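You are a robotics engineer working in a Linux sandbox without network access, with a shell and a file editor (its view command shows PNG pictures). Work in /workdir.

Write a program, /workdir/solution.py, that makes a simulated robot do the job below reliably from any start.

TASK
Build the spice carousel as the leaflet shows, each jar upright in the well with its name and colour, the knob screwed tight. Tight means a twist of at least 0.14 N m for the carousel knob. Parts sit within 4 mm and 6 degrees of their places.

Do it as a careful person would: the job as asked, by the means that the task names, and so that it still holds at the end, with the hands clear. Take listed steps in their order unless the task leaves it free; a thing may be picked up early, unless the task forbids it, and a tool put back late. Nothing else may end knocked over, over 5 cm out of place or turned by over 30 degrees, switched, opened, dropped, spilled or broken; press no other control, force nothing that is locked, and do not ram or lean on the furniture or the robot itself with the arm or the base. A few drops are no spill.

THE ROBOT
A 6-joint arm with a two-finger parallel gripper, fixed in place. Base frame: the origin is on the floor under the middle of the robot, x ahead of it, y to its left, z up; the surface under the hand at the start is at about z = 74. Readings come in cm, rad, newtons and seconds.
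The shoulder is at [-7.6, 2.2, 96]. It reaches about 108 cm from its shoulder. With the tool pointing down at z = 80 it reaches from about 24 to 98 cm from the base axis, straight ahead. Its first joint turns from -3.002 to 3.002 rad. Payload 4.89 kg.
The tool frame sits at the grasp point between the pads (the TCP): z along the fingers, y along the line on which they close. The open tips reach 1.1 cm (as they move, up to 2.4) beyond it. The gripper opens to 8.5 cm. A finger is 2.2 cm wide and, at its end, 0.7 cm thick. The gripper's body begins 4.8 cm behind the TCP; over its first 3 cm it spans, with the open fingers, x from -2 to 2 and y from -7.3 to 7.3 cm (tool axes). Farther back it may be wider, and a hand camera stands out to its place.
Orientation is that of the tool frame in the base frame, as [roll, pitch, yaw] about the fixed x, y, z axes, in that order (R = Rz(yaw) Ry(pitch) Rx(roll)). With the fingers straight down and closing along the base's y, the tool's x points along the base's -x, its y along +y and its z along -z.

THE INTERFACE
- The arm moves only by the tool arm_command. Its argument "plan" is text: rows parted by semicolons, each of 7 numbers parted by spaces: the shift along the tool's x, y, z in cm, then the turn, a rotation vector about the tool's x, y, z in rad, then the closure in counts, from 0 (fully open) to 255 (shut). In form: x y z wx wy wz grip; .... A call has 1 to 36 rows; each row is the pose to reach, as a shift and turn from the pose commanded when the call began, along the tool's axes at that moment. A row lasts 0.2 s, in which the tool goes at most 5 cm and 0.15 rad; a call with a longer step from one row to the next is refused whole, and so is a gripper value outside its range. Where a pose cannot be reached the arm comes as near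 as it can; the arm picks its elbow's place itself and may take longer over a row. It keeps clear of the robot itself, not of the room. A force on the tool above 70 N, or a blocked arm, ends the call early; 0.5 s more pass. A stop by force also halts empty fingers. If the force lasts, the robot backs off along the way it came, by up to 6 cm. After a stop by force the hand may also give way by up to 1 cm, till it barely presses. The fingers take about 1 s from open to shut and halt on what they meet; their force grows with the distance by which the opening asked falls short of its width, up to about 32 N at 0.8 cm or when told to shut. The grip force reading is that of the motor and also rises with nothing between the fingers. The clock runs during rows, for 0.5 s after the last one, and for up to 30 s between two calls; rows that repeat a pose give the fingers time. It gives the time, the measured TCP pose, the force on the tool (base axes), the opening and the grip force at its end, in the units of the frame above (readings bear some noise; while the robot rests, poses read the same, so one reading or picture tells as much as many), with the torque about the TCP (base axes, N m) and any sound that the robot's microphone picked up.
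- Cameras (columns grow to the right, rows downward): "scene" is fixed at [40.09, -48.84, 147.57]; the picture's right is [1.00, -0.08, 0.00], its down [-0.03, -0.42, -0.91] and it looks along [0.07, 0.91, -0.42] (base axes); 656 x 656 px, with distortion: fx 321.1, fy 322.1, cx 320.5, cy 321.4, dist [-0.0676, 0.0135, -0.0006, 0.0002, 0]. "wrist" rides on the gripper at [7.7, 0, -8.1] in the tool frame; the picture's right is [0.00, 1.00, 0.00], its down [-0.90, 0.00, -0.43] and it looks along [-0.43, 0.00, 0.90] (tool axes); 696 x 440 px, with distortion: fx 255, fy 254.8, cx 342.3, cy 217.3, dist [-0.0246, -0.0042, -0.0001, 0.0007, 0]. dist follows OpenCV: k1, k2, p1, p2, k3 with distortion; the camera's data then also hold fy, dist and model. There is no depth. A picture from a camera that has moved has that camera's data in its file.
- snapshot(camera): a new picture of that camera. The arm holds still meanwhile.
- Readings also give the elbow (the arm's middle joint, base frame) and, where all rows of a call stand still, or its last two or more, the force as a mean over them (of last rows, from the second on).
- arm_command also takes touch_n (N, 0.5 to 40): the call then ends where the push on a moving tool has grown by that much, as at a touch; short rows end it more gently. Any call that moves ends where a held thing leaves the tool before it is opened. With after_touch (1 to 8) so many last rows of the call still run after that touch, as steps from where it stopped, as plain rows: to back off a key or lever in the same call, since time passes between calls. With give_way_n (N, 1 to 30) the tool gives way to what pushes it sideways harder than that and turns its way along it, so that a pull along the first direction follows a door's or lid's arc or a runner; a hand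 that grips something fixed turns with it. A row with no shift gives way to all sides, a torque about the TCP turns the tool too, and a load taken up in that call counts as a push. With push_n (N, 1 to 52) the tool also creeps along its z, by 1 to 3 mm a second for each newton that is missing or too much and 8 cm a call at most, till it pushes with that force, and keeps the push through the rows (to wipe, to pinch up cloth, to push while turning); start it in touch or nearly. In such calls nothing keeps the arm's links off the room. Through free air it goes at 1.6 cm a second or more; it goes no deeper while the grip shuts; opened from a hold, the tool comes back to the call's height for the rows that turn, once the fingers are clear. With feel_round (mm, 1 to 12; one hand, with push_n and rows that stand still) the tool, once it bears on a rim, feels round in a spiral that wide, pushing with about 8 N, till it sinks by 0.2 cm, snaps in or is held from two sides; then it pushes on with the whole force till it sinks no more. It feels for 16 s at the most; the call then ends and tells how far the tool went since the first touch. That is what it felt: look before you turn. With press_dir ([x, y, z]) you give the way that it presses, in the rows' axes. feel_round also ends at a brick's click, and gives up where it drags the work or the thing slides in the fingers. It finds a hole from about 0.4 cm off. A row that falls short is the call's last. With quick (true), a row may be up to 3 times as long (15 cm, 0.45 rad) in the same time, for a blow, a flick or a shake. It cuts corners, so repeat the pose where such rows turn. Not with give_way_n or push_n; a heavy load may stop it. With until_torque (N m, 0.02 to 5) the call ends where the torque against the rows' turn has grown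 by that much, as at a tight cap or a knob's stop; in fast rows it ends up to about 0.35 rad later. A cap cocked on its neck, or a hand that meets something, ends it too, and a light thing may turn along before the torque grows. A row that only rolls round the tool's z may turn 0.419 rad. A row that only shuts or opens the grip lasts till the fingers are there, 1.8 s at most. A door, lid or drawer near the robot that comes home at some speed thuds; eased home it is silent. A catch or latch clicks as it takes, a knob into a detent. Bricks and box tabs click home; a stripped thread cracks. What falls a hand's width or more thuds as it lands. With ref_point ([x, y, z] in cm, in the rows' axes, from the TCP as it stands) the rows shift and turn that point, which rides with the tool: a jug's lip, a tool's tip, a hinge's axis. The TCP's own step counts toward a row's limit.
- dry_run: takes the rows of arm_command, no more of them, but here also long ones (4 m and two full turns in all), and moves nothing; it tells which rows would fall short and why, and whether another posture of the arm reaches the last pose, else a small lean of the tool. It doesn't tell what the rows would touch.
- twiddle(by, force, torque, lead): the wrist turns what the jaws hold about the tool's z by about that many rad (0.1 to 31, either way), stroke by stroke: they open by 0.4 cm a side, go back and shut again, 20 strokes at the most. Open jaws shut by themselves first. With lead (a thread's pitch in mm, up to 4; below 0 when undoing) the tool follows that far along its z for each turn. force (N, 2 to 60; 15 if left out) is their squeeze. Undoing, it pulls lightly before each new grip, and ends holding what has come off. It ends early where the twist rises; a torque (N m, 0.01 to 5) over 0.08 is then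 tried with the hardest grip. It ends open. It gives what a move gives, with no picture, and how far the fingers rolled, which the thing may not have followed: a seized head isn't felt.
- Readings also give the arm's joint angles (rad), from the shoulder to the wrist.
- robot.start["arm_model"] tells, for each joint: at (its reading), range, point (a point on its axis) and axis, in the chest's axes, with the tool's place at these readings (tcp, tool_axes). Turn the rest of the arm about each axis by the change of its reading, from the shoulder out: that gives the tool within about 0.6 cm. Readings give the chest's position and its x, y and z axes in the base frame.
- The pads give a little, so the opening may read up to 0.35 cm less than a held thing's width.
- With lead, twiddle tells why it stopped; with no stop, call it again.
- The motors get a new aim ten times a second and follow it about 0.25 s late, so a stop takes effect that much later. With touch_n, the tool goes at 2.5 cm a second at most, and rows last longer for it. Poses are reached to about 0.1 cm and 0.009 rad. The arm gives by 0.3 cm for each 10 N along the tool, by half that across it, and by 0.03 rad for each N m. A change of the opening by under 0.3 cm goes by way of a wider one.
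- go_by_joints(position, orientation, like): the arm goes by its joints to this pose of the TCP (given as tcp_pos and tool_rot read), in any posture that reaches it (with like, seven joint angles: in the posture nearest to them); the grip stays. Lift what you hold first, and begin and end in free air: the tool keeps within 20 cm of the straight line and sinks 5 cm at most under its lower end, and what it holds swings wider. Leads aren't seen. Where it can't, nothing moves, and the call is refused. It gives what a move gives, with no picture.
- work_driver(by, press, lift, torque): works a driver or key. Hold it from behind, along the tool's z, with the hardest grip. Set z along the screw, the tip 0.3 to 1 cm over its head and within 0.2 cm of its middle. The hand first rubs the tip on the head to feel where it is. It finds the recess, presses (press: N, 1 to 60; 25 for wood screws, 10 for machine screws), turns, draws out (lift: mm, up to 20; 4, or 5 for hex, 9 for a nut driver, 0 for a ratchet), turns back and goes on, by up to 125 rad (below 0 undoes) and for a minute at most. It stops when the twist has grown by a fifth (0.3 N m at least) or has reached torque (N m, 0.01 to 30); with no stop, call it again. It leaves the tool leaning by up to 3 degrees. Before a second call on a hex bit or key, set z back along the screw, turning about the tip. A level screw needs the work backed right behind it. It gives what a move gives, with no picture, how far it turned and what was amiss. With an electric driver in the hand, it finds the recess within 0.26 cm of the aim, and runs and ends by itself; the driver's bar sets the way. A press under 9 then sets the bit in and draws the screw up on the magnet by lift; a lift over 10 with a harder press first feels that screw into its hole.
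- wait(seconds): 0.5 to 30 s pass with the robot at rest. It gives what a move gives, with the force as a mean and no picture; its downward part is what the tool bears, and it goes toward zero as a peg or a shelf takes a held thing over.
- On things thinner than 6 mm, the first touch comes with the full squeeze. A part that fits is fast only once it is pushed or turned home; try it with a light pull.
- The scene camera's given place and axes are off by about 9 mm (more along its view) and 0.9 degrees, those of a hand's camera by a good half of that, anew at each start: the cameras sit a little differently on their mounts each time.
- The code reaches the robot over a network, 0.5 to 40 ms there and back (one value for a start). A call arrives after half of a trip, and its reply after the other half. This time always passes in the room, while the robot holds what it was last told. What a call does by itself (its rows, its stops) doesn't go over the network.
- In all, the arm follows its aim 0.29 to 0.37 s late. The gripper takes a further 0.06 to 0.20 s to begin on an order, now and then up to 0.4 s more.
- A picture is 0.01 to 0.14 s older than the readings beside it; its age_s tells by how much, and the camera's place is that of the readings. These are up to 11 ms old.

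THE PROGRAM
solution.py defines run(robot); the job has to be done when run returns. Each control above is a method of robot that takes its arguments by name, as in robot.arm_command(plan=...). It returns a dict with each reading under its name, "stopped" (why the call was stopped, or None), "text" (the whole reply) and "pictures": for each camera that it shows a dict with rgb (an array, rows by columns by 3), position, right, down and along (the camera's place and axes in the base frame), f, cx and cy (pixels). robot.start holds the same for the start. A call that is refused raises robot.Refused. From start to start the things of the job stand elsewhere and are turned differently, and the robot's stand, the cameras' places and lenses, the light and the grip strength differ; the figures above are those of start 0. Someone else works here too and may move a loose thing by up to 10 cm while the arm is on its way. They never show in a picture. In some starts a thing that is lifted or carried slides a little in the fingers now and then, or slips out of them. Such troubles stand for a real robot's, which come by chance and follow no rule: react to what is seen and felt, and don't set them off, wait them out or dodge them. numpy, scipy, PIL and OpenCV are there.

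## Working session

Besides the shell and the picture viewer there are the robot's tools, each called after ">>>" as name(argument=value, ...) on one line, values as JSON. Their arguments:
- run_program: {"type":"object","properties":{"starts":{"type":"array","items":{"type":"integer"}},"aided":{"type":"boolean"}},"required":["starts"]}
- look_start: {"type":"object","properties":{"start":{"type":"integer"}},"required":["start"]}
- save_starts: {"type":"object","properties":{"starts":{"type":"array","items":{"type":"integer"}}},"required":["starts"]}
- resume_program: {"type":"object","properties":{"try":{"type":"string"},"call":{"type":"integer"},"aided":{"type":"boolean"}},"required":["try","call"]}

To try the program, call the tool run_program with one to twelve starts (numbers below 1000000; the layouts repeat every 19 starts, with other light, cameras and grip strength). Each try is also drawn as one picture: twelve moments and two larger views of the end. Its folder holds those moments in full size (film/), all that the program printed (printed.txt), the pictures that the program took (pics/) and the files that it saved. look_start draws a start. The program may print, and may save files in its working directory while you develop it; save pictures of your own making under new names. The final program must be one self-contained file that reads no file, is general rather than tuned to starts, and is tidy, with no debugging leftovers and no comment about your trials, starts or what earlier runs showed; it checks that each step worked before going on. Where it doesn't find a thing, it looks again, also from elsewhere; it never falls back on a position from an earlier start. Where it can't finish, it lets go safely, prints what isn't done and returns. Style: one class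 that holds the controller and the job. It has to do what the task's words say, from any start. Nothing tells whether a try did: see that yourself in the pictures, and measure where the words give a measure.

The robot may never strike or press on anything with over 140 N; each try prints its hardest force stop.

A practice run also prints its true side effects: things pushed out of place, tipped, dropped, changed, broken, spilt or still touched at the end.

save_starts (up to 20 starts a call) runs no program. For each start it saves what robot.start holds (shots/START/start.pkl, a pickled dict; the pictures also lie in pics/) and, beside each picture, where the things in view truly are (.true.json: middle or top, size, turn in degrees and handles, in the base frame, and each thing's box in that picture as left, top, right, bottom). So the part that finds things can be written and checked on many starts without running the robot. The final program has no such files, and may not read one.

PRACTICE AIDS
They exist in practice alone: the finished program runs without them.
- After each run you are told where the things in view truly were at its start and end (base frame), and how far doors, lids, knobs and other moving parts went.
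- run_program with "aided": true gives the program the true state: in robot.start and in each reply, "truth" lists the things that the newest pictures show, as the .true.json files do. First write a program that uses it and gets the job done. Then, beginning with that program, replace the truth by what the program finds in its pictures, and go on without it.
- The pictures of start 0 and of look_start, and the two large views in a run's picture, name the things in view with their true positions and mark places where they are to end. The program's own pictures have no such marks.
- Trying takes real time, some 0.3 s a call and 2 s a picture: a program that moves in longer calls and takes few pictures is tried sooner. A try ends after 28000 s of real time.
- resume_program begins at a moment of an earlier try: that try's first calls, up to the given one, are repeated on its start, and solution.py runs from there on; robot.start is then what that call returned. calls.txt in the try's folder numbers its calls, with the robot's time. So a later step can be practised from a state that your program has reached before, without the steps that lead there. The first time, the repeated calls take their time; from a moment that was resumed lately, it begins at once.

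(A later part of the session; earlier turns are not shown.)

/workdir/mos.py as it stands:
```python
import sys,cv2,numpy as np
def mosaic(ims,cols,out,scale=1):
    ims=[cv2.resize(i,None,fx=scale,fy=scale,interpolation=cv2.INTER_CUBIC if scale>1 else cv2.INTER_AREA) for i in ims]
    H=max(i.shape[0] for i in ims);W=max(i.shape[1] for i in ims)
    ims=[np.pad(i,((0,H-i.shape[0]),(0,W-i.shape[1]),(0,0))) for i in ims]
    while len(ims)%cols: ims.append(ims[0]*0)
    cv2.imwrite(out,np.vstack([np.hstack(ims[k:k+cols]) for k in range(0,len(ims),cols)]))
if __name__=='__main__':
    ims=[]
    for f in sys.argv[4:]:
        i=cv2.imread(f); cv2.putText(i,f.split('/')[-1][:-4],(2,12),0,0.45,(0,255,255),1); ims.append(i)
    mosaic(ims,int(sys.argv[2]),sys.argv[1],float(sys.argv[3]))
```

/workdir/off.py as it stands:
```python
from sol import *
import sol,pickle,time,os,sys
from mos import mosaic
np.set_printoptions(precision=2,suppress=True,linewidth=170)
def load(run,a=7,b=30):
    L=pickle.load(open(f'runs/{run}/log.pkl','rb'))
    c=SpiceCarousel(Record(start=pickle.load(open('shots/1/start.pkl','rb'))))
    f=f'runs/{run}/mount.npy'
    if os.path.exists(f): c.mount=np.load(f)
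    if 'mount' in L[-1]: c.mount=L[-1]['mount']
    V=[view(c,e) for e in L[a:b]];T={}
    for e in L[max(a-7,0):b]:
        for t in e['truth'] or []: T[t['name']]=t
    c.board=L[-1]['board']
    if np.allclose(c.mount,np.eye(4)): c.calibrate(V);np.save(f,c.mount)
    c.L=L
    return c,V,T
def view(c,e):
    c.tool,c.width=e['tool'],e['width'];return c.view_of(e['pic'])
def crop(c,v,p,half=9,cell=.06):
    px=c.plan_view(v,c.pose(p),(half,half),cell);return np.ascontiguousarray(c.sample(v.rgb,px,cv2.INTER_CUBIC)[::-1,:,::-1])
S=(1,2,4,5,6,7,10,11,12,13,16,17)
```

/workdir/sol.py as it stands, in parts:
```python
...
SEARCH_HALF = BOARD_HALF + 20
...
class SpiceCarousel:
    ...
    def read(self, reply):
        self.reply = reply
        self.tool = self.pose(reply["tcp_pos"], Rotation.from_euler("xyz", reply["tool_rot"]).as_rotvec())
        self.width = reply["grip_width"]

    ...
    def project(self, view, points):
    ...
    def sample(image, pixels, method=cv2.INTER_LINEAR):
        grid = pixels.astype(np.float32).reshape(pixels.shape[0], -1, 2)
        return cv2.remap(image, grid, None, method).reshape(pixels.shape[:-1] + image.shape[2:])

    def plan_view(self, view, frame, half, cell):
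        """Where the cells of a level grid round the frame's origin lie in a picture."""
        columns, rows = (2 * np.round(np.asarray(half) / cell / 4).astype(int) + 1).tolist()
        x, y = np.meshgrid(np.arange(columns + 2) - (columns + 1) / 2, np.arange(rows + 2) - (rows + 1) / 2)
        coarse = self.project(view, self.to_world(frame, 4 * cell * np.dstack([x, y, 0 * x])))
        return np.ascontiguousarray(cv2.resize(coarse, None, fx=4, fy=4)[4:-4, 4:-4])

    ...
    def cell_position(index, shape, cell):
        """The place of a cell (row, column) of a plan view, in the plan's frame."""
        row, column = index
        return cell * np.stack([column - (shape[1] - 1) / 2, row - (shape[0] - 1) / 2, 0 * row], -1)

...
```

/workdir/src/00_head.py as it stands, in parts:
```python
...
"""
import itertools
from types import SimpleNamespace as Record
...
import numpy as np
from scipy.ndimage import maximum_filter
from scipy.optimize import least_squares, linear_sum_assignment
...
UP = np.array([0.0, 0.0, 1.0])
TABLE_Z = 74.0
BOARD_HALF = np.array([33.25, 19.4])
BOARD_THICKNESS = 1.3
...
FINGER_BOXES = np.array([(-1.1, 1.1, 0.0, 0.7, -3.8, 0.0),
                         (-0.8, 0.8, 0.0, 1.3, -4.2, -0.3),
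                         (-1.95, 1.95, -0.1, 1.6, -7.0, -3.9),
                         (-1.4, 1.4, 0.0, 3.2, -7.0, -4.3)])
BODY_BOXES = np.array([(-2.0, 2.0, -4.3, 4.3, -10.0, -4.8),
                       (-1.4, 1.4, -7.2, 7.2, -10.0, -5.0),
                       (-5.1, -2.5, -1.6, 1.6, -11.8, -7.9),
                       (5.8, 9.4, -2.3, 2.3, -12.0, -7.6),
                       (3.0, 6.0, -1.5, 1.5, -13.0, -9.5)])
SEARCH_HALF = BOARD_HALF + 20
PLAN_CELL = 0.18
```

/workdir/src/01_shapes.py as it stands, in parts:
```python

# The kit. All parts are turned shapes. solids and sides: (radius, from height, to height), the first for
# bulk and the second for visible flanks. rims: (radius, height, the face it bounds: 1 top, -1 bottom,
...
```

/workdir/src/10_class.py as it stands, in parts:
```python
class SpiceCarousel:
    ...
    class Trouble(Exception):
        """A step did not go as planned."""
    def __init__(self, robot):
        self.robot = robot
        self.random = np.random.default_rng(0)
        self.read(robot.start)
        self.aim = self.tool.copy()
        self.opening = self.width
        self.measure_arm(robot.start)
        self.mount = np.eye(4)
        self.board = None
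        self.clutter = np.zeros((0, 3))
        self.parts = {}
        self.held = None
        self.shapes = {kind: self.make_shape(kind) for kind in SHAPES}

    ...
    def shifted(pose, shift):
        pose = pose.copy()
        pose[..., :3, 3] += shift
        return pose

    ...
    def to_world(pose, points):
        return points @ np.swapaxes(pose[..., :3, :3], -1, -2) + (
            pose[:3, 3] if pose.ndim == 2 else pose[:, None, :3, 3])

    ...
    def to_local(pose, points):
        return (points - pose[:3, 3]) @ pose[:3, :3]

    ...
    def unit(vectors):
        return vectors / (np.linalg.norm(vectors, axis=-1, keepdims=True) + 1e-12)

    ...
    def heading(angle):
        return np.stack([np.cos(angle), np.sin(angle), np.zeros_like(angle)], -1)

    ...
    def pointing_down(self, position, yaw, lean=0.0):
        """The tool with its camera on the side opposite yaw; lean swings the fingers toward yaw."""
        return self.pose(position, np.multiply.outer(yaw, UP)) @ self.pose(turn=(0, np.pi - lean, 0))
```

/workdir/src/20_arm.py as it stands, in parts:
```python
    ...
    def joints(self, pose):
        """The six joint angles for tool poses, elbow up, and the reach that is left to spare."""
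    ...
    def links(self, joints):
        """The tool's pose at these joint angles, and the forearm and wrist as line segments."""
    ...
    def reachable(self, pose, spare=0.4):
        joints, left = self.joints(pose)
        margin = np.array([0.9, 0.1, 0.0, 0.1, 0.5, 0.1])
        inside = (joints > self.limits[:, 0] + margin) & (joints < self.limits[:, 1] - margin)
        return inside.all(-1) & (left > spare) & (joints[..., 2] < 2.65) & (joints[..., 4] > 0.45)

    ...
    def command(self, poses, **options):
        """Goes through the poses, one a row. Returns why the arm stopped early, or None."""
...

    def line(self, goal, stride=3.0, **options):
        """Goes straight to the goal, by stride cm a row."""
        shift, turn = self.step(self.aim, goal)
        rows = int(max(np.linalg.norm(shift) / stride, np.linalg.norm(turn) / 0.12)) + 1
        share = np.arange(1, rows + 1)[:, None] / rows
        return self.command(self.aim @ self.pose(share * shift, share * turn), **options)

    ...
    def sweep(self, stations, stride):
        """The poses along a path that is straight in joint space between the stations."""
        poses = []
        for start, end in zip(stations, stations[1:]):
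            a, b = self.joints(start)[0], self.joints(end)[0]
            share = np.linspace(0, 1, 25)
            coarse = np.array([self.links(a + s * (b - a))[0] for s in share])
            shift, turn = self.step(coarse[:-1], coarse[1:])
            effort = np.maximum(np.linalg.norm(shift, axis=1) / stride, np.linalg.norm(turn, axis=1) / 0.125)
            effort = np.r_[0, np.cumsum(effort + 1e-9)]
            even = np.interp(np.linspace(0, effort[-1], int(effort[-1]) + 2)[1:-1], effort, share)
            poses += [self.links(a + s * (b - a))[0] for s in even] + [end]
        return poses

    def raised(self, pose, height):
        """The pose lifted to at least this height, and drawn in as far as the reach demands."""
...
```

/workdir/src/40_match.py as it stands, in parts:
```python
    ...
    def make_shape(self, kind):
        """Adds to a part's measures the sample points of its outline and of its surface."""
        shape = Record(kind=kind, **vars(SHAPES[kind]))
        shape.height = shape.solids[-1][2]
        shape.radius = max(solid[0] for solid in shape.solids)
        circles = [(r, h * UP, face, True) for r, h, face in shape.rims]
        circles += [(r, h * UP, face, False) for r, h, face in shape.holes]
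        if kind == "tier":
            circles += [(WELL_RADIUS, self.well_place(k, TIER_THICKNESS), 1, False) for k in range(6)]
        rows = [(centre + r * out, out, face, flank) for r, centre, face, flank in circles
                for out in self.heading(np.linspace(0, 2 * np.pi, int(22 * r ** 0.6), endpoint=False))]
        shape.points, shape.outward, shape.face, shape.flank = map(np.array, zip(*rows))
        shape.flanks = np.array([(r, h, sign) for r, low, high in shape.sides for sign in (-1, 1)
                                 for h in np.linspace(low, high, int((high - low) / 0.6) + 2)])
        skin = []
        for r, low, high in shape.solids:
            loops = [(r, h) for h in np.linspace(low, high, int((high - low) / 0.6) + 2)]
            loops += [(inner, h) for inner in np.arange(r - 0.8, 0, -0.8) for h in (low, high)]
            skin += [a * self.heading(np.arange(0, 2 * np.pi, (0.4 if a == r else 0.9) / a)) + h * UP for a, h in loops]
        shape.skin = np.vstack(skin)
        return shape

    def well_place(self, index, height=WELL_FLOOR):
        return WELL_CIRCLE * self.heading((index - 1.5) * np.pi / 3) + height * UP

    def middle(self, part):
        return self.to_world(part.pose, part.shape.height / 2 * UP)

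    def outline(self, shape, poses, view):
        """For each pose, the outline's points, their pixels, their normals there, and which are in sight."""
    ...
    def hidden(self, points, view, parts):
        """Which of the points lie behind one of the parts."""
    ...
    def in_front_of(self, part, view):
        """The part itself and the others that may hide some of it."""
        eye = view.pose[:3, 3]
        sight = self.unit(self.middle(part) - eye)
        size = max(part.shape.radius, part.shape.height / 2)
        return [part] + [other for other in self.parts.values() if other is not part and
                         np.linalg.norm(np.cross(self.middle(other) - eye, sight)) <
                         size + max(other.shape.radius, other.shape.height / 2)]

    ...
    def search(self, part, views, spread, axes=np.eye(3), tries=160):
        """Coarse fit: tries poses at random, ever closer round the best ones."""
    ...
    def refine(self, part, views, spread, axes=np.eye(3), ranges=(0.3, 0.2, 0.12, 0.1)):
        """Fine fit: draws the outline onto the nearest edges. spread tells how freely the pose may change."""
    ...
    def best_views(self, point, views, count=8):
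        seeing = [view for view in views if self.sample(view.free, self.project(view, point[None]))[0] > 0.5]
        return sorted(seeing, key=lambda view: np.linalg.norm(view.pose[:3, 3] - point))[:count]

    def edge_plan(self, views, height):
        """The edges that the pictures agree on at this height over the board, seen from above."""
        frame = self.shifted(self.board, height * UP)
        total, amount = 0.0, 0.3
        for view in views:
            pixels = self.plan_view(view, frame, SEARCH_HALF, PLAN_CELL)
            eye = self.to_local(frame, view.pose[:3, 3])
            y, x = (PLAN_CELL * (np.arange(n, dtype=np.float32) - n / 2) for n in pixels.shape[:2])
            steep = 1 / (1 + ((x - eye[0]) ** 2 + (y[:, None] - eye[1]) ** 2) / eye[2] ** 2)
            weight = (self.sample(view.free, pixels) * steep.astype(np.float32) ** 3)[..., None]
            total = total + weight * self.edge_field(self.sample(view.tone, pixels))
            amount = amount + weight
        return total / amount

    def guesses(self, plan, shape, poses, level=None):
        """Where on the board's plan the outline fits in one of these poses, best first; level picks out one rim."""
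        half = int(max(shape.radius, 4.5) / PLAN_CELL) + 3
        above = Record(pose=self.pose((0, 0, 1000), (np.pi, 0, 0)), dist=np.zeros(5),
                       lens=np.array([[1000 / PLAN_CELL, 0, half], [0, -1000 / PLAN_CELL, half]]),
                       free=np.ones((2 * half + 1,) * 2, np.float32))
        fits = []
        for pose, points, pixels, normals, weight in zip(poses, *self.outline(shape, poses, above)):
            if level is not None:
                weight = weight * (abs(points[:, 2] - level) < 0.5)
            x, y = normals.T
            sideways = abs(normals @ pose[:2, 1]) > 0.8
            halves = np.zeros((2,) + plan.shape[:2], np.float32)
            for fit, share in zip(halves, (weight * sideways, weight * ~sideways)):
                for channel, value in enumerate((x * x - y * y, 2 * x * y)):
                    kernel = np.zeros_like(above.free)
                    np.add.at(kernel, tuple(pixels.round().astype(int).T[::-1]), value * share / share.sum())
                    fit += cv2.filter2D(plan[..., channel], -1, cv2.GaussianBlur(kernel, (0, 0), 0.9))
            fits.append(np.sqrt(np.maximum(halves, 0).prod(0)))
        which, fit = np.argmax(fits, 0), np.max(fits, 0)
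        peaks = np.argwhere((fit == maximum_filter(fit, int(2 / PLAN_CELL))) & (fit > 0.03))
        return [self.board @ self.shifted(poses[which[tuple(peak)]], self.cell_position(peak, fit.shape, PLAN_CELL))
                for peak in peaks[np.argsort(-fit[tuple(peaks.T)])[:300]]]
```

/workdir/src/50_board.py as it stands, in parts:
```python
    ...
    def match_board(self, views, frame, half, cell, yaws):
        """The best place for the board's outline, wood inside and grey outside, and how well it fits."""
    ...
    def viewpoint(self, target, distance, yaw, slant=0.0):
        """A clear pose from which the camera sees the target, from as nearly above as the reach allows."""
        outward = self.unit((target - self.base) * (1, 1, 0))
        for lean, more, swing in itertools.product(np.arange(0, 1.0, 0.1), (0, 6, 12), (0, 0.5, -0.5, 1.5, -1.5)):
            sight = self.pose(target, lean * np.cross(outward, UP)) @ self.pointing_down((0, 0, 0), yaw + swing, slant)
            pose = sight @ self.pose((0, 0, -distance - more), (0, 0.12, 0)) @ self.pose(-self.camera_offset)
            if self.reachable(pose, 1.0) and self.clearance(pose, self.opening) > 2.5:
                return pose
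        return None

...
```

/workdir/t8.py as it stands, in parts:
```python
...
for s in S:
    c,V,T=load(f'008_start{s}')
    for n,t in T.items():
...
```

```bash
cd /workdir && python - <<'E'
s=open('src/01_shapes.py').read()
s=s[:s.index('# The kit')]+'''# All parts are turned shapes. solids and sides: (radius, from height, to height), the first for bulk and the
# second for visible flanks. rims: (radius, height, the face it bounds: 1 top, -1 bottom, 0 none). holes: the
# same for the mouths of bores. paint: the same for circles that show the part's colour. width: between the
# pads. holds: (height on the axis, how far up the pads from the fingertips that point lies).
WELL_CIRCLE, WELL_RADIUS, WELL_FLOOR, TIER_THICKNESS = 5.7, 2.16, 0.4, 1.55
SHAPES = {
    "foot": Record(solids=[(6.8, 0, 1.2), (0.5, 1.2, 20)], sides=[(0.5, 2, 17.5), (0.4, 18.4, 19.8)],
                   rims=[(6.76, 1.17, 1), (6.8, 0.1, -1)], holes=[], paint=[]),
    "tier": Record(solids=[(8.4, 0, TIER_THICKNESS), (1.4, TIER_THICKNESS, 4.2)], sides=[(1.4, 1.8, 4.0)],
                   rims=[(8.36, 1.5, 1), (8.38, 0.07, -1), (1.37, 4.14, 1)], holes=[(0.63, 4.14, 1)], paint=[],
                   width=2.8, holds=[(3.1, 0.8)]),
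    "jar": Record(solids=[(2, 0, 7.2)], sides=[(2.02, 1.7, 4.1), (2, 5.6, 7)], holes=[],
                  rims=[(1.98, 7.13, 1), (2, 5.46, 0), (2.02, 4.2, 0), (2.02, 1.56, 0), (1.9, 0.2, -1)],
                  paint=[(1.5, 7.2, 1), (2, 6.3, 0), (2.02, 2.2, 0)],
                  width=4.0, holds=[(5.6, 1.9), (6.2, 1.0), (3.6, 1.3), (2.4, 1.3), (1.2, 1.3)]),
    "spacer": Record(solids=[(1.22, 0, 7)], sides=[(1.22, 0.3, 6.7)], paint=[],
                     rims=[(1.2, 6.98, 1), (1.2, 0.02, -1)], holes=[(0.64, 7, 1), (0.64, 0, -1)],
                     width=2.4, holds=[(5.8, 1.0), (6.3, 0.5), (4.0, 0.6)]),
    "knob": Record(solids=[(1.35, 0, 0.7), (0.9, 0.7, 4.7), (1.7, 4.7, 6.6)], holes=[],
                   sides=[(0.9, 1.4, 3.9), (1.7, 5.1, 6.3)], paint=[(1.1, 6.6, 1), (1.7, 5.7, 0), (0.9, 2.6, 0)],
                   rims=[(1.69, 6.38, 1), (1.7, 5.05, -1), (1.35, 0.2, -1)], width=3.4, holds=[(5.7, 1.1)]),
    "bearing": Record(solids=[(1.7, 0, 1.4)], sides=[(1.7, 0.2, 1.2)], paint=[(1.2, 1.4, 1), (1.7, 0.7, 0)],
                      rims=[(1.66, 1.36, 1), (1.66, 0.04, -1)], holes=[(0.64, 1.4, 1), (0.64, 0, -1)],
                      width=3.4, holds=[(0.9, 0.5), (1.1, 0.45)]),
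}

# The tiers' wells as on the leaflet, anticlockwise from the front, and the colours of things from above in a
# light that shows the board as BOARD_COLOUR.
WELLS = {"walnut tier": ["garlic", "pepper", "thyme", "sage", "mint", "rosemary"],
         "bamboo tier": ["sumac", "juniper", "paprika", "cumin", "turmeric", "cloves"]}
KINDS = {"foot": "foot", "bearing": "bearing", "spacer": "spacer", "knob": "knob",
         **{tier: "tier" for tier in WELLS}, **{jar: "jar" for jars in WELLS.values() for jar in jars}}
BOARD_COLOUR = (162, 142, 115)
COLOURS = {"garlic": (227, 236, 238), "pepper": (49, 52, 54), "thyme": (65, 140, 76), "sage": (144, 152, 159),
           "mint": (53, 161, 162), "rosemary": (119, 80, 175), "sumac": (220, 150, 188),
           "juniper": (52, 101, 195), "paprika": (193, 56, 53), "cumin": (216, 127, 38),
           "turmeric": (224, 207, 54), "cloves": (112, 74, 47), "bearing": (150, 120, 45), "knob": (45, 47, 50)}
'''
open('src/01_shapes.py','w').write(s)
s=open('src/40_match.py').read()
a=s.index('    def edge_plan(')
plan=s[a:s.index('    def guesses(')]
open('src/40_match.py','w').write(s[:a].rstrip()+'\n')
open('src/45_find.py','w').write('''
    # ------------------------------------------------------------------ colours

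    def colour_on(self, part, views, radius, centre, face):
        """The colour along a circle on the part as if lit from above, and how much of the circle is seen."""
        ring = self.heading(np.arange(0, 2 * np.pi, 0.3))
        points = self.to_world(part.pose, radius * ring + centre)
        normals = (ring * (face == 0) + face * UP) @ part.pose[:3, :3].T
        samples = []
        for view in views:
            pixels = self.project(view, points)
            seen = np.sum(self.unit(view.pose[:3, 3] - points) * normals, 1) * self.sample(view.free, pixels) > 0.3
            seen &= ~self.hidden(points, view, self.in_front_of(part, view))
            samples += list((self.sample(view.rgb, pixels) / (0.68 + 0.32 * normals[:, 2:]))[seen])
        return np.median(samples or [np.zeros(3)], 0) * self.gain, min(len(samples) / len(ring), 1)

    @staticmethod
    def colour_gap(seen, expected):
        """How unlike two colours are; brightness counts for less than hue."""
        gap = np.log((seen + 30) / (np.array(expected) + 30))
        return np.linalg.norm(gap - 0.5 * gap.mean(-1, keepdims=True), axis=-1)

    def name_by_colour(self, part, views):
        """Names the part, and returns how far its colours are off. A tier's frame is turned to its first well."""
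        if part.shape.kind == "tier":
            seen = np.array([self.colour_on(part, views[:4], 1.3, self.well_place(k, 1.35), 1)[0] for k in range(6)])
            gap, part.name, first = min(
                (self.colour_gap(np.roll(seen, -k, 0) / WELL_SHADE, [COLOURS[jar] for jar in jars]).mean(), name, k)
                for name, jars in WELLS.items() for k in range(6))
            part.pose = part.pose @ self.pose(turn=first * np.pi / 3 * UP)
        elif part.shape.paint:
            seen, amount = map(np.array, zip(*(self.colour_on(part, views, r, h * UP, face)
                                               for r, h, face in part.shape.paint)))
            gap, part.name = min((np.average(self.colour_gap(seen, COLOURS[name]), weights=amount + 1e-3), name)
                                 for name, kind in KINDS.items() if kind == part.shape.kind)
        else:
            gap, part.name = 0.0, part.shape.kind
        return gap

    # ------------------------------------------------------------------ finding parts

'''+plan+'''    def guesses(self, plan_at, shape, tilt, ground):
        """Poses in which a part that rests this high over the board and is tilted so may be, best first."""
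        yaws = np.arange(0, 60, 3) if shape.kind == "tier" else np.arange(0, 360, 10 / max(np.sin(tilt), 0.01))
        poses = self.pose(turn=np.radians(yaws)[:, None] * UP) @ self.pose(turn=(0, tilt, 0))
        poses = poses @ self.pose(-shape.height / 2 * UP)
        poses = self.shifted(poses, (ground - self.to_world(poses[0], shape.skin)[:, 2].min()) * UP)
        half = int(max(shape.radius, 4.5) / PLAN_CELL) + 3
        above = Record(pose=self.pose((0, 0, 1000), (np.pi, 0, 0)), dist=np.zeros(5),
                       lens=np.array([[1000 / PLAN_CELL, 0, half], [0, -1000 / PLAN_CELL, half]]),
                       free=np.ones((2 * half + 1,) * 2, np.float32))
        fits = []
        for pose, points, pixels, normals, weight in zip(poses, *self.outline(shape, poses, above)):
            if tilt == 0:
                weight = weight * (abs(points[:, 2] - points[0, 2]) < 0.5)
            plan = plan_at(0.35 * round(np.average(points[:, 2], weights=weight) / 0.35))
            x, y = normals.T
            sideways = abs(normals @ pose[:2, 1]) > 0.8
            halves = np.zeros((2,) + plan.shape[:2], np.float32)
            for fit, share in zip(halves, (weight * sideways, weight * ~sideways)):
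                for channel, value in enumerate((x * x - y * y, 2 * x * y)):
                    kernel = np.zeros_like(above.free)
                    np.add.at(kernel, tuple(pixels.round().astype(int).T[::-1]), value * share / share.sum())
                    fit += cv2.filter2D(plan[..., channel], -1, cv2.GaussianBlur(kernel, (0, 0), 0.9))
            fits.append(np.sqrt(np.maximum(halves, 0).prod(0)))
        which, fit = np.argmax(fits, 0), np.max(fits, 0)
        peaks = np.argwhere((fit == maximum_filter(fit, int(1.5 / PLAN_CELL))) & (fit > 0.03))
        return [self.board @ self.shifted(poses[which[tuple(peak)]], self.cell_position(peak, fit.shape, PLAN_CELL))
                for peak in peaks[np.argsort(-fit[tuple(peaks.T)])[:400]]]

    def distance_to(self, parts, points):
        """From each point to the nearest of the parts; below zero inside one."""
        least = np.full(points.shape[:-1], 99.0)
        for part in parts:
            local = self.to_local(part.pose, points)
            away = np.hypot(local[..., 0], local[..., 1])
            for radius, low, high in part.shape.solids:
                beside, over = away - radius, abs(local[..., 2] - (low + high) / 2) - (high - low) / 2
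                outside = np.hypot(np.maximum(beside, 0), np.maximum(over, 0))
                least = np.minimum(least, outside + np.minimum(np.maximum(beside, over), 0))
        return least

    def has_room(self, part):
        others = [other for other in self.parts.values() if other is not part]
        return self.distance_to(others, self.middle(part)) > 0.5 * min(part.shape.radius, part.shape.height / 2)

    def likeness(self, part, views):
        """How sure it is, by outline and colour, that the part is what and where it is taken to be."""
        agreement, amount = self.agreement(part, views)
        return agreement * min(amount / 0.5, 1) - 0.6 * max(self.name_by_colour(part, views) - 0.2, 0)

    def candidates(self, plan_at, views, shape, tilt, ground, names):
        """The best guesses for one way of resting, fitted to the pictures and rated."""
        parts = (Record(shape=shape, pose=pose, fitted=False) for pose in self.guesses(plan_at, shape, tilt, ground))
        count = len(names) + (30 if tilt and shape.paint else 3)
        for part in itertools.islice(filter(self.has_room, parts), count):
            near = self.best_views(self.middle(part), views, 6 if tilt else 9)
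            if len(near) < 2 or self.name_by_colour(part, near) > 0.6:
                continue
            if tilt == 0:
                self.refine(part, near, (0.3, 0.3, 0.3, 0, 0, 0.05 * (shape.kind == "tier")))
                yield self.likeness(part, near), part
            elif part.name in names:
                for part in (part, Record(shape=shape, pose=self.upended(part), fitted=False)):
                    self.search(part, near, (0.3, 0.3, 0.5, 0.15, 0.15, 0.1))
                    self.refine(part, near, (0.3, 0.3, 0.3, 0.1, 0.1, 0.1))
                    yield self.likeness(part, near), part

    def upended(self, part):
        return part.pose @ self.pose(part.shape.height * UP, (np.pi, 0, 0))

    def find(self, views):
        """Adds to the known parts the missing ones that the pictures show, standing or not."""
        plan_at = functools.lru_cache(None)(functools.partial(self.edge_plan, views))
        rated = []
        for stances, enough in STANCES:
            for kind, shape in self.shapes.items():
                for tilt, ground in stances:
                    names = [name for name in self.missing() if KINDS[name] == kind]
                    if names and (tilt == 0 or kind not in ("foot", "tier")):
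                        rated += self.candidates(plan_at, views, shape, np.radians(tilt), ground, names)
                for likeness, part in sorted(rated, key=lambda entry: -entry[0]):
                    if part.shape is shape and likeness > enough and part.name in self.missing() and self.has_room(part):
                        part.likeness = likeness
                        self.parts[part.name] = part
        return rated

    def missing(self):
        return [name for name in KINDS if name not in self.parts]
''')
s=open('src/00_head.py').read()
s=s.replace('import itertools','import functools\nimport itertools')
s+='''WELL_SHADE = 0.72

# Ways in which a part may rest, as (tilt in degrees, height over the board), the usual ones first. With each
# group goes the likeness that settles it.
STANCES = [([(0, 0)], 0.7),
           ([(0, -1.3), (90, 0), (90, -1.3), (30, -1.3), (60, -1.3)], 0.52)]
'''
open('src/00_head.py','w').write(s)
s=open('src/10_class.py').read()
s=s.replace("        self.board = None\n","        self.gain = np.ones(3)\n        self.board = None\n")
open('src/10_class.py','w').write(s)
s=open('src/50_board.py').read()
s+='''
    def measure_board(self, views):
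        """Fits the board anew with the calibrated camera, and takes its colour as the measure for others."""
        _, self.board = self.match_board(views, self.board, BOARD_HALF + 6, 0.2, np.radians(np.arange(-3, 3, 0.2)))
        samples = []
        for view in views:
            pixels = self.plan_view(view, self.board, BOARD_HALF - 4, 1.0)
            samples.append(self.sample(view.rgb, pixels)[self.sample(view.free, pixels) > 0.9])
        self.gain = BOARD_COLOUR / np.median(np.vstack(samples), 0)
'''
open('src/50_board.py','w').write(s)
E
sed -i 's/    c.L=L/    c.L=L;c.measure_board(V)/' off.py
cat > t4.py <<'E'
from off import *
for s in map(int,sys.argv[1:]):
    c,V,T=load(f'008_start{s}');t0=time.time()
    R=c.find(V);o=[]
    for n,p in c.parts.items():
        t=[t for k,t in T.items() if n in k]
        e=np.linalg.norm(c.middle(p)-t[0]['centre']) if t else -1
        tilt=np.degrees(np.arccos(min(p.pose[2,2],1)))
        rival=max([l for l,q in R if q.name==n and (np.linalg.norm(c.middle(q)-c.middle(p))>.6 or q.pose[:3,2]@p.pose[:3,2]<(.9 if n!='bearing' else -2))],default=0)
        if e>.25 or tilt>3 or rival>p.likeness-.2 or p.likeness<.72: o.append(f"{n} {p.likeness:.2f}/{rival:.2f} e{e:.2f} t{tilt:.0f} h{np.degrees(np.arctan2(p.pose[1,2],p.pose[0,2])):.0f}")
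    print(s,f'{time.time()-t0:.0f}s',c.missing(),' | '.join(o))
    pickle.dump(({n:p.pose for n,p in c.parts.items()},c.board),open(f'runs/008_start{s}/found.pkl','wb'))
E
./build.sh; export OMP_NUM_THREADS=1; python t4.py 1 2 4 5 6 7 > /tmp/a & python t4.py 10 11 12 13 16 17; wait; cat /tmp/a
```

```text
10 12s [] juniper 0.78/0.50 e0.16 t90 h-177
11 25s [] thyme 0.76/0.57 e0.15 t91 h-101 | juniper 0.75/0.49 e0.16 t90 h91 | cumin 0.73/0.44 e0.15 t90 h92
12 13s [] pepper 0.72/0.34 e0.07 t0 h0 | bearing 0.70/0.48 e0.11 t30 h-87
13 11s [] sage 0.71/0.12 e0.16 t0 h0 | cumin 0.62/0.44 e0.19 t69 h-0
16 10s [] cumin 0.67/0.00 e0.10 t92 h-38
17 11s [] mint 0.68/0.54 e0.06 t90 h60
1 17s [] sage 0.71/0.42 e0.09 t0 h0 | garlic 0.68/0.52 e0.16 t90 h1
2 27s [] pepper 0.71/0.62 e0.17 t4 h-15 | rosemary 0.70/0.46 e0.12 t0 h0 | bearing 0.71/0.42 e0.24 t29 h-88
4 13s [] sumac 0.77/0.58 e0.19 t0 h0 | cloves 0.68/0.71 e0.17 t90 h118
5 17s [] cumin 0.72/0.49 e0.12 t93 h9 | garlic 0.66/0.46 e0.06 t89 h7
6 26s [] turmeric 0.72/0.37 e0.20 t91 h37 | cloves 0.69/0.59 e0.09 t0 h0 | pepper 0.56/0.47 e0.17 t91 h-81 | bearing 0.69/0.42 e0.11 t33 h-3
7 28s [] turmeric 0.72/0.00 e0.09 t0 h0 | sage 0.80/0.67 e0.08 t30 h-3 | bearing 0.72/0.45 e0.05 t144 h91
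```

```bash
cd /workdir && cat > t9.py <<'E'
from off import *
def cloud(c,views):
    out=[]
    for v in views:
        grey=cv2.cvtColor(v.rgb,cv2.COLOR_RGB2GRAY)
        mask=cv2.erode(v.free.astype(np.uint8),np.ones((9,9),np.uint8))
        px=cv2.goodFeaturesToTrack(grey,900,0.002,6,mask=mask)[:,0]
        off=np.stack(np.meshgrid(*[np.arange(-4.5,5,1.5)]*2),-1).reshape(-1,2)
    return out
def relief(c,views,cell=.4):
    best=None;H=np.r_[np.arange(-1.3,9,.65),np.arange(9.5,24,.8)]
    F=[]
    for h in H:
        frame=c.shifted(c.board,h*UP);tot=0;sq=0;n=1e-3
        for v in views:
            px=c.plan_view(v,frame,SEARCH_HALF,cell)
            w=cv2.erode(c.sample(v.free,px),np.ones((3,3)))
            eye=c.to_local(frame,v.pose[:3,3]);y,x=(cell*(np.arange(k,dtype=np.float32)-k/2) for k in px.shape[:2])
            w=w*(1/(1+((x-eye[0])**2+(y[:,None]-eye[1])**2)/eye[2]**2)).astype(np.float32)
            t=c.sample(v.tone,px);t=t-cv2.GaussianBlur(t,(0,0),1.5)
            t=t/np.sqrt(cv2.GaussianBlur((t*t).sum(2),(0,0),1.2)+.03**2)[...,None]*w[...,None]
            tot=tot+t;sq=sq+(t*t).sum(2);n=n+np.dstack([w,w*w])
        F.append(cv2.GaussianBlur(((tot*tot).sum(2)-sq)/(n[...,0]**2-n[...,1]+.5),(0,0),1.0))
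    F=np.array(F);return H[F.argmax(0)],F.max(0)
ims=[]
for s in map(int,sys.argv[1:]):
    c,V,T=load(f'008_start{s}',0,30);t0=time.time()
    h,f=relief(c,V);print(time.time()-t0)
    i=cv2.applyColorMap(np.clip((h+1.3)**.7*26,0,255).astype(np.uint8),cv2.COLORMAP_JET);i[f<.3]=0
    ims+=[i[::-1],np.dstack([np.clip(f*255,0,255).astype(np.uint8)[::-1]]*3)]
mosaic(ims,2,'/tmp/m.png',2.4)
E
python t9.py 5 11
```

```text
3.5562381744384766
3.5175628662109375
```

View /tmp/m.png

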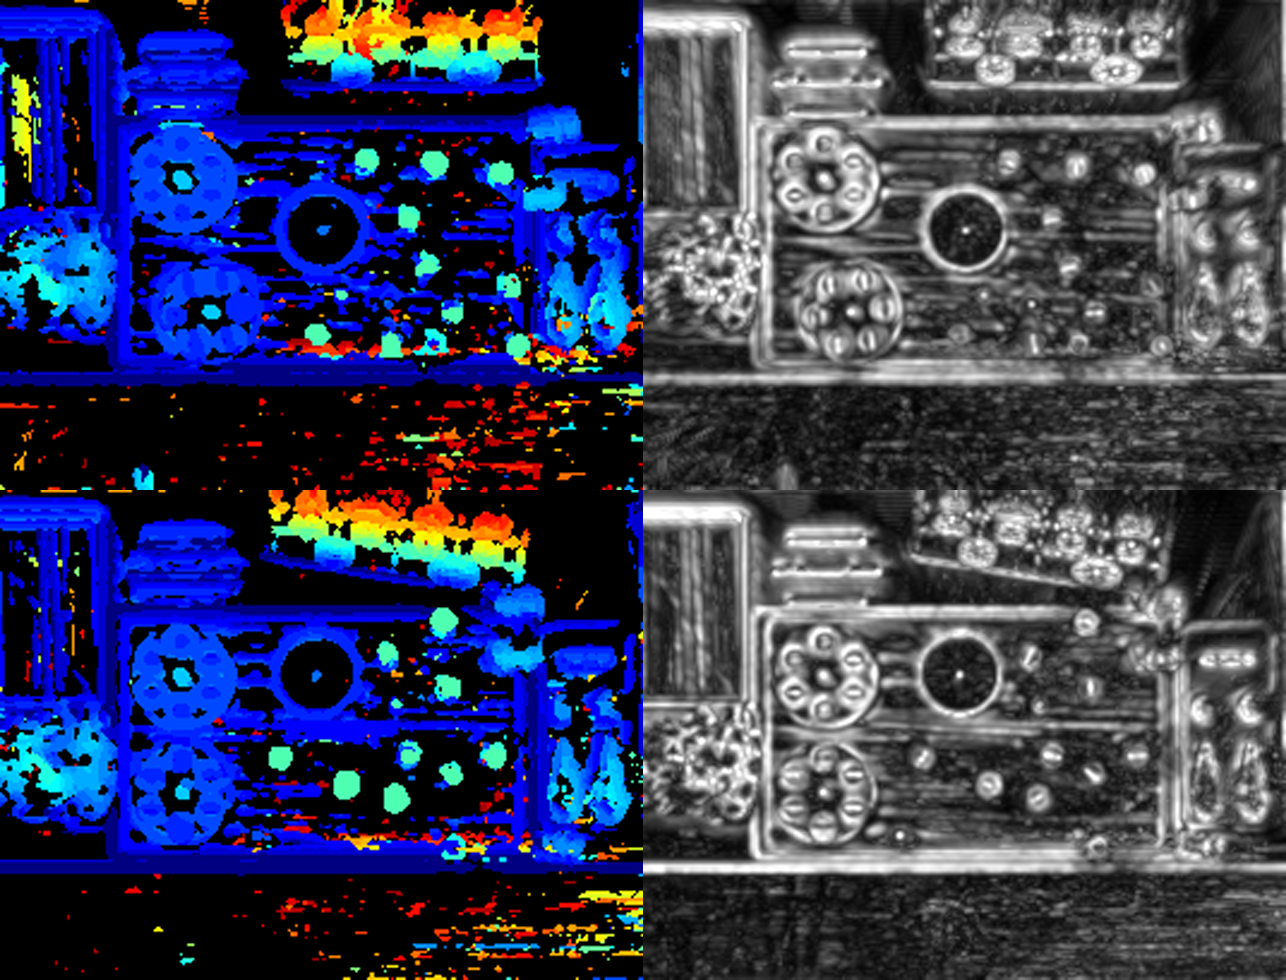

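```bash
cd /workdir && rm src/60_tmp.py && cat >> src/50_board.py <<'E'

    def texture_match(self, views, height):
        """For each cell round the board, how well the pictures agree that there is a surface at this height."""
        frame = self.shifted(self.board, height * UP)
        total, squares, weights, square_weights = 0.0, 0.0, 0.0, 0.0
        for view in views:
            pixels = self.plan_view(view, frame, SEARCH_HALF, CLUTTER_CELL)
            weight = cv2.erode(self.sample(view.free, pixels), np.ones((3, 3)))
            weight *= self.steepness(view, frame, weight.shape, CLUTTER_CELL)
            detail = self.sample(view.tone, pixels)
            detail -= cv2.GaussianBlur(detail, (0, 0), 1.5)
            detail *= (weight / np.sqrt(cv2.GaussianBlur(np.sum(detail ** 2, 2), (0, 0), 1.2) + 0.001))[..., None]
            total, squares = total + detail, squares + detail ** 2
            weights, square_weights = weights + weight, square_weights + weight ** 2
        return cv2.GaussianBlur(np.sum(total ** 2 - squares, 2) / (weights ** 2 - square_weights + 0.5), (0, 0), 1)

    def map_clutter(self, views):
        """A grid of distances to all that stands round the board and is no part of the kit."""
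        heights = np.arange(-BOARD_THICKNESS, 25, 0.65)
        match = np.array([self.texture_match(views, height) for height in heights])
        relief = median_filter(np.where(match.max(0) > 0.42, heights[match.argmax(0)], -9), 5)
        cells = self.cell_position(np.indices(relief.shape), relief.shape, CLUTTER_CELL)
        relief[(abs(cells[..., :2]) < BOARD_HALF + 1.5).all(-1) | (cells[..., 1] < 1 - BOARD_HALF[1])] = -9
        surface = self.to_world(self.board, cells + relief[..., None] * UP)
        relief[(relief < -0.5) | (self.distance_to(self.parts.values(), surface) < 1.6)] = -9
        tall = grey_closing(np.where(relief > 7, 1.15 * relief, -9), 19)
        levels = CLUTTER_CELL * np.arange(100) - BOARD_THICKNESS
        solid = levels < np.maximum(grey_closing(relief, 7), tall)[..., None]
        self.clutter = CLUTTER_CELL * (distance_transform_edt(~solid) - distance_transform_edt(solid))
E
cat > src/55_clear.py <<'E'

    # ------------------------------------------------------------------ keeping clear

    @staticmethod
    def tip_reach(width):
        """How far the fingertips stand beyond the TCP at this opening."""
        return np.sqrt(5.72 ** 2 - (min(width, 8.5) / 2 - 0.55) ** 2) - 3.28

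    def hand_boxes(self, width):
        tip = self.tip_reach(width)
        return np.vstack([FINGER_BOXES + (0, 0, width / 2, width / 2, tip, tip), BODY_BOXES])

    @staticmethod
    def box_corners(boxes):
        corners = boxes[:, list(itertools.product((0, 1), (2, 3), (4, 5)))]
        return np.vstack([corners, corners * (1, -1, 1)])

    @staticmethod
    def box_skins(boxes, spacing):
        """Points all over the faces of the boxes and of their mirror images."""
        skins = []
        for box in boxes.reshape(-1, 3, 2):
            grid = np.stack(np.meshgrid(*(np.linspace(a, b, int((b - a) / spacing) + 2) for a, b in box)), -1)
            skins.append(grid[(grid[..., None] == box).any((-1, -2))])
        return np.unique(np.vstack(skins + [skin * (1, -1, 1) for skin in skins]).round(3), axis=0)

    def bulk(self, tools, width):
        """For each tool pose: the fingers, the hand and the arm, each as points and the radius round them."""
        width = round(width, 1)
        if width not in self.hand_skins:
            boxes = self.hand_boxes(width)
            self.hand_skins[width] = self.box_skins(boxes[:2], 0.7), self.box_skins(boxes[2:], 1.1)
        fingers, hand = self.hand_skins[width]
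        neck = np.arange(-11.5, -22, -1.5)[:, None] * UP
        segments = np.array([self.links(joints)[1] for joints in self.joints(tools)[0]])
        arm = np.linspace(segments[:, :, 0], segments[:, :, 1], 16, axis=1).reshape(len(tools), -1, 3)
        return [(self.to_world(tools, fingers), 0.0), (self.to_world(tools, hand), 0.25),
                (self.to_world(tools, neck), 4.3), (arm, 6.0)]

    def gaps(self, bulk, parts):
        """For each pose, the gaps between each piece of the bulk and the table, board, clutter and parts."""
        gaps = []
        for points, radius in bulk:
            local = self.to_local(self.board, points)
            beyond = np.dstack([abs(local[..., :2]) - BOARD_HALF, local[..., 2]])
            board = np.linalg.norm(np.maximum(beyond, 0), axis=-1) + np.minimum(beyond.max(-1), 0)
            size = np.array(self.clutter.shape)
            index = (local[..., [1, 0, 2]] + BOARD_THICKNESS * UP) / CLUTTER_CELL + size / 2 * (1, 1, 0)
            distances = [np.minimum(board, local[..., 2] + BOARD_THICKNESS),
                         self.clutter[tuple(np.moveaxis(np.clip(index.astype(int), 0, size - 1), -1, 0))]]
            low, high = points.min((0, 1)), points.max((0, 1))
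            for part in parts:
                middle = self.middle(part)
                if np.linalg.norm(middle - np.clip(middle, low, high)) < part.shape.size + 3:
                    distances.append(self.distance_to([part], points))
            gaps += [distance.min(1) - radius for distance in distances]
        return np.array(gaps).T

    def others(self, part):
        return [other for other in self.parts.values() if other is not part]

    def clearance(self, tools):
        """For each tool pose, the least gap round the arm, the hand and what it holds."""
        if self.board is None:
            return tools[:, 2, 3] - TABLE_Z - UNKNOWN_HEIGHT
        bulk = self.bulk(tools, max(self.opening, self.width))
        if self.held:
            bulk.append((self.to_world(tools @ np.linalg.inv(self.grip), self.held.shape.skin), 0.0))
        if self.clutter is None or "foot" not in self.parts:
            return np.min([points[..., 2].min(1) - radius for points, radius in bulk], 0) - TABLE_Z - UNKNOWN_HEIGHT
        return self.gaps(bulk, self.others(self.held)).min(1)

    def travel(self, goal):
        """From free air to free air, rising on the way as far as it takes to keep clear."""
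        wanted = min(2.5, *self.clearance(np.array([self.aim, goal]))) - 0.25
        for height in (0, *range(int(TABLE_Z) + 12, int(TABLE_Z) + 56, 4)):
            stations = [self.aim, self.raised(self.aim, height), self.raised(goal, height), goal]
            poses = self.sweep(stations, 2.5 if self.held else 4.2)
            if self.clearance(np.array(poses)).min() > wanted:
                return self.require(self.command(poses))
        raise self.Trouble("there is no clear way for the arm")
E
cat > src/60_plan.py <<'E'

    # ------------------------------------------------------------------ planning

    def grip_on(self, shape, lean, hold):
        """The tool's pose in the frame of a part that it holds across the axis."""
        height, inset = hold
        pad = np.array([0.4 * np.sin(2 * lean), 0, self.tip_reach(shape.width) - inset])
        return self.pointing_down(height * UP, 0.0, lean) @ self.pose(-pad)

    def rise(self, shape, pose):
        """How far a part has to go straight up from this pose to be in free air."""
        foot = self.parts["foot"]
        lowest = self.to_local(foot.pose, self.to_world(pose, shape.skin))[:, 2].min()
        away = np.linalg.norm(self.to_local(foot.pose, pose[:3, 3])[:2])
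        if away < 1:
            return foot.shape.height + 1.2 - lowest
        return 8.5 if away < 7 else 8.5 - lowest

    def rate(self, part, pose, grip):
        """The tool poses all round the axis of the part at this pose, and how awkward each is."""
        tools = pose @ self.pose(turn=ROLLS[:, None] * UP) @ grip
        rise = self.rise(part.shape, pose)
        tilt = np.arccos(np.clip(-tools[:, 2, 2], -1, 1))
        costs = 2 * tilt ** 2 + 4 * tools[:, 2, 1] ** 2 + 0.5 * np.exp(-np.maximum(self.joints(tools)[1], 0))
        costs += 0.03 * abs(self.joints(tools)[0][:, 5] - self.joints(self.aim)[0][5])
        usable = (tilt < 1.15) & self.reachable(tools) & self.reachable(self.shifted(tools, rise * UP))
        for share, weight in ((0, 1.0), (0.35, 0.3), (1, 0.3)):
            if usable.any():
                bulk = self.bulk(self.shifted(tools[usable], share * rise * UP), part.shape.width + LEAST_PLAY)
                gaps = self.gaps(bulk, self.others(part))
                costs[usable] += weight * np.exp(-2 * np.maximum(gaps, 0)).sum(1)
                usable[usable] = gaps.min(1) > 0.12
        return tools, np.where(usable, costs, np.inf)

    def plan(self, part, goals):
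        """The least awkward way to take the part and put it at one of the goals, given as (cost, pose)."""
        best = Record(cost=np.inf)
        for (rank, hold), lean in itertools.product(enumerate(part.shape.holds), LEANS):
            grip = self.grip_on(part.shape, lean, hold)
            tools, taking = self.rate(part, part.pose, grip)
            for cost, goal in goals:
                cost += 0.15 * rank
                if cost + taking.min() < best.cost:
                    putting = self.rate(part, goal, grip)[1]
                    total = cost + taking + (putting if part.shape.kind == "tier" else putting.min())
                    if total.min() < best.cost:
                        best = Record(cost=total.min(), tool=tools[total.argmin()], goal=goal)
        return best

    def place_of(self, name):
        """Where the part belongs."""
        for tier, jars in WELLS.items():
            if name in jars:
                return self.parts[tier].pose @ self.pose(self.well_place(jars.index(name)))
        return self.shifted(self.board, self.parts["foot"].pose[:3, 3] + STACK[name] * UP - self.board[:3, 3])

    def free_spots(self, part, count):
        """Roomy places on the board within easy reach, as (cost, point)."""
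        x, y = np.meshgrid(*(np.arange(5 - half, half - 4.9, 1.0) for half in BOARD_HALF))
        points = self.to_world(self.board, np.c_[x.ravel(), y.ravel(), np.zeros(x.size)])
        room = np.minimum(self.distance_to(self.others(part), points + UP),
                          np.linalg.norm(points - self.parts["foot"].pose[:3, 3], axis=1) - 11)
        reach = np.linalg.norm((points - self.base)[:, :2], axis=1)
        costs = np.where(room > 4, 3 / np.maximum(room, 4), np.inf) + 0.04 * np.maximum(abs(reach - 65) - 15, 0)
        costs += 0.005 * np.linalg.norm(points - self.middle(part), axis=1)
        spots = []
        while len(spots) < count and np.isfinite(costs.min()):
            spots.append((costs.min(), points[costs.argmin()]))
            costs[np.linalg.norm(points - spots[-1][1], axis=1) < 7] = np.inf
        return spots

    def plan_stopover(self, part):
        """A plan to stand the part on a free spot or, failing that, to lay it where it can be stood up from."""
        spots = self.free_spots(part, 8)
        plan = self.plan(part, [(cost, self.pose(spot)) for cost, spot in spots])
        if plan.cost < 6 or part.pose[2, 2] > 0.8:
            return plan
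        beds = []
        grips = [self.grip_on(part.shape, lean, part.shape.holds[0]) for lean in (-0.75, 0.75)]
        for (cost, spot), yaw in itertools.product(spots[:4], np.arange(0, 2 * np.pi, np.pi / 4)):
            bed = self.pose(spot + part.shape.radius * UP, yaw * UP) @ self.pose(turn=(0, np.pi / 2, 0))
            bed = bed @ self.pose(-part.shape.height / 2 * UP)
            beds.append((3 + cost + min(self.rate(part, bed, grip)[1].min() for grip in grips), bed))
        return min(plan, self.plan(part, sorted(beds, key=lambda bed: bed[0])[:10]), key=lambda plan: plan.cost)
E
python - <<'E'
s=open('src/00_head.py').read()
s=s.replace('import maximum_filter','import distance_transform_edt, grey_closing, maximum_filter, median_filter')
s=s.replace('PLAN_CELL = 0.18\n','''PLAN_CELL, CLUTTER_CELL = 0.18, 0.4
UNKNOWN_HEIGHT = 23.0
LEAST_PLAY = 0.8
ROLLS = np.radians(np.arange(0, 360, 10))
LEANS = np.radians([0] + [sign * lean for lean in (8, 16, 24, 32, 40, 50, 60, 75, 90, 105, 120, 135) for sign in (1, -1)])
''')
open('src/00_head.py','w').write(s)
s=open('src/01_shapes.py').read()
s=s.replace('BOARD_COLOUR = (','STACK = {"foot": 0, "bearing": 1.2, "walnut tier": 2.6, "spacer": 6.8, "bamboo tier": 13.8, "knob": 18.0}\nBOARD_COLOUR = (')
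open('src/01_shapes.py','w').write(s)
s=open('src/10_class.py').read()
s=s.replace('np.zeros((0, 3))','None').replace("        self.held = None\n","        self.held = self.grip = None\n        self.hand_skins = {}\n")
s=s.replace("        self.mount = np.eye(4)\n","        self.camera_offset = self.to_local(self.tool, robot.start[\"pictures\"][\"wrist\"][\"position\"])\n        self.mount = np.eye(4)\n")
open('src/10_class.py','w').write(s)
s=open('src/20_arm.py').read()
s=s.replace('''    def line(self''','''    def require(self, stop):
        if stop:
            raise self.Trouble(stop)

    def line(self''')
s=s.replace('''            a, b = self.joints(start)[0], self.joints(end)[0]
''','''            if poses and np.allclose(start, end):
                continue
            a, b = self.joints(start)[0], self.joints(end)[0]
''')
open('src/20_arm.py','w').write(s)
s=open('src/40_match.py').read()
s=s.replace("        circles = [(r, h * UP, face, True)","        shape.size = np.hypot(shape.radius, shape.height / 2)\n        circles = [(r, h * UP, face, True)")
s=s.replace('''        size = max(part.shape.radius, part.shape.height / 2)
        return [part] + [other for other in self.parts.values() if other is not part and
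                         np.linalg.norm(np.cross(self.middle(other) - eye, sight)) <
                         size + max(other.shape.radius, other.shape.height / 2)]''','''        return [part] + [other for other in self.others(part) if
                         np.linalg.norm(np.cross(self.middle(other) - eye, sight)) < part.shape.size + other.shape.size]''')
open('src/40_match.py','w').write(s)
s=open('src/45_find.py').read()
s=s.replace('''            eye = self.to_local(frame, view.pose[:3, 3])
            y, x = (PLAN_CELL * (np.arange(n, dtype=np.float32) - n / 2) for n in pixels.shape[:2])
            steep = 1 / (1 + ((x - eye[0]) ** 2 + (y[:, None] - eye[1]) ** 2) / eye[2] ** 2)
            weight = (self.sample(view.free, pixels) * steep.astype(np.float32) ** 3)[..., None]
''','''            steepness = self.steepness(view, frame, pixels.shape[:2], PLAN_CELL)
            weight = (self.sample(view.free, pixels) * steepness ** 3)[..., None]
''')
s=s.replace('''        others = [other for other in self.parts.values() if other is not part]
        return self.distance_to(others, self.middle(part)) > 0.5 * min(part.shape.radius, part.shape.height / 2)''','''        least = 0.5 * min(part.shape.radius, part.shape.height / 2)
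        return self.distance_to(self.others(part), self.middle(part)) > least''')
open('src/45_find.py','w').write(s)
s=open('src/30_camera.py').read()
s=s.replace('''    @staticmethod
    def cell_position''','''    def steepness(self, view, frame, shape, cell):
        """For each cell of a plan view, 1 if the camera is right above it, and less the more it looks aslant."""
        eye = self.to_local(frame, view.pose[:3, 3])
        y, x = (cell * (np.arange(count) - count / 2) for count in shape)
        return (1 / (1 + ((x - eye[0]) ** 2 + (y[:, None] - eye[1]) ** 2) / eye[2] ** 2)).astype(np.float32)

    @staticmethod
    def cell_position''')
open('src/30_camera.py','w').write(s)
s=open('src/50_board.py').read()
s=s.replace("self.clearance(pose, self.opening) > 2.5","self.clearance(pose[None])[0] > 2.5")
open('src/50_board.py','w').write(s)
E
cat >> off.py <<'E'
def world(s):
    c,V,T=load(f'008_start{s}')
    P,c.board=pickle.load(open(f'runs/008_start{s}/found.pkl','rb'))
    c.parts={n:Record(name=n,shape=c.shapes[KINDS[n]],pose=p,fitted=False) for n,p in P.items()}
    c.map_clutter(V);return c,V,T
E
cat > t10.py <<'E'
from off import *
def desc(c,p,pl):
    if not np.isfinite(pl.cost): return 'NONE'
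    g=np.linalg.inv(p.pose)@pl.tool
    return f"{pl.cost:.1f} l{np.degrees(np.arccos(np.clip(-g[2,2],-1,1))):.0f}"
for s in map(int,sys.argv[1:]):
    t0=time.time();c,V,T=world(s);o=[];t1=time.time()
    if c.parts['bearing'].pose[2,2]<0:c.parts['bearing'].pose=c.upended(c.parts['bearing'])
    for n in ['bearing','walnut tier',*WELLS['walnut tier'],'spacer','bamboo tier',*WELLS['bamboo tier'],'knob']:
        p=c.parts[n];g=c.place_of(n);t=n[:4]
        for k in range(3):
            pl=c.plan(p,[(0,g)]);t+=' '+desc(c,p,pl)
            if pl.cost<4.5 or p.shape.kind=='tier':break
            pl=c.plan_stopover(p);t+=' >'+desc(c,p,pl)
            if not np.isfinite(pl.cost):break
            p.pose=pl.goal;t+='U' if p.pose[2,2]>.9 else 'L'
        p.pose=g;o.append(t)
    print(s,f'{t1-t0:.0f}s {time.time()-t1:.0f}s',' | '.join(o))
E
./build.sh; export OMP_NUM_THREADS=1; python t10.py 1 2 4  > /tmp/a & python t10.py 10 11 12; wait; cat /tmp/a
```

```text
10 4s 28s bear 3.3 l40 | waln 2.3 l40 | garl 0.3 l8 | pepp 0.4 l0 | thym 0.4 l8 | sage 0.3 l8 | mint 0.4 l0 | rose 1.2 l8 | spac 1.8 l32 | bamb 0.3 l0 | suma 0.1 l0 | juni 4.6 l60 >4.5 l60U 0.1 l0 | papr 0.5 l8 | cumi 0.2 l0 | turm 0.6 l16 | clov 0.4 l0 | knob 0.2 l0
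11 3s 26s bear 3.3 l40 | waln 2.3 l40 | garl 0.3 l8 | pepp 0.4 l0 | thym NONE >NONE | sage 0.4 l8 | mint 0.3 l8 | rose 1.2 l8 | spac 1.8 l32 | bamb 0.3 l0 | suma 0.0 l0 | juni NONE >NONE | papr 0.2 l0 | cumi NONE >NONE | turm 0.1 l0 | clov 1.0 l16 | knob 0.1 l0
12 3s 27s bear 2.4 l40 | waln 2.4 l40 | garl 0.3 l8 | pepp 0.4 l0 | thym 0.4 l0 | sage 0.4 l8 | mint 0.4 l8 | rose 1.2 l8 | spac 1.8 l32 | bamb 0.3 l0 | suma 0.6 l16 | juni 0.1 l0 | papr 0.2 l0 | cumi 0.3 l8 | turm 0.2 l0 | clov 0.4 l0 | knob 0.2 l0
1 4s 30s bear NONE >1.4 l0U 3.3 l40 | waln 2.3 l40 | garl NONE >NONE | pepp 0.4 l0 | thym 0.4 l8 | sage 0.3 l8 | mint 0.3 l8 | rose 1.2 l8 | spac 1.8 l32 | bamb 0.3 l0 | suma 0.1 l0 | juni 0.2 l8 | papr 0.2 l0 | cumi 0.2 l0 | turm 0.1 l0 | clov 0.6 l8 | knob 0.5 l8
2 3s 25s bear 3.5 l40 | waln 2.3 l40 | garl 0.3 l8 | pepp 0.4 l8 | thym 0.4 l0 | sage 0.4 l8 | mint 0.4 l0 | rose 1.2 l8 | spac 1.8 l32 | bamb 0.3 l0 | suma 0.0 l0 | juni 0.1 l0 | papr 0.6 l16 | cumi 0.5 l8 | turm 0.2 l8 | clov 2.2 l32 | knob 0.1 l0
4 3s 22s bear 3.2 l40 | waln 2.3 l40 | garl 0.2 l8 | pepp 0.4 l0 | thym 1.5 l16 | sage 0.5 l0 | mint 0.6 l16 | rose 1.2 l8 | spac 1.8 l32 | bamb 0.3 l0 | suma 1.5 l32 | juni 0.6 l8 | papr 0.3 l8 | cumi 0.6 l16 | turm 0.4 l8 | clov NONE >NONE | knob 0.2 l0
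```

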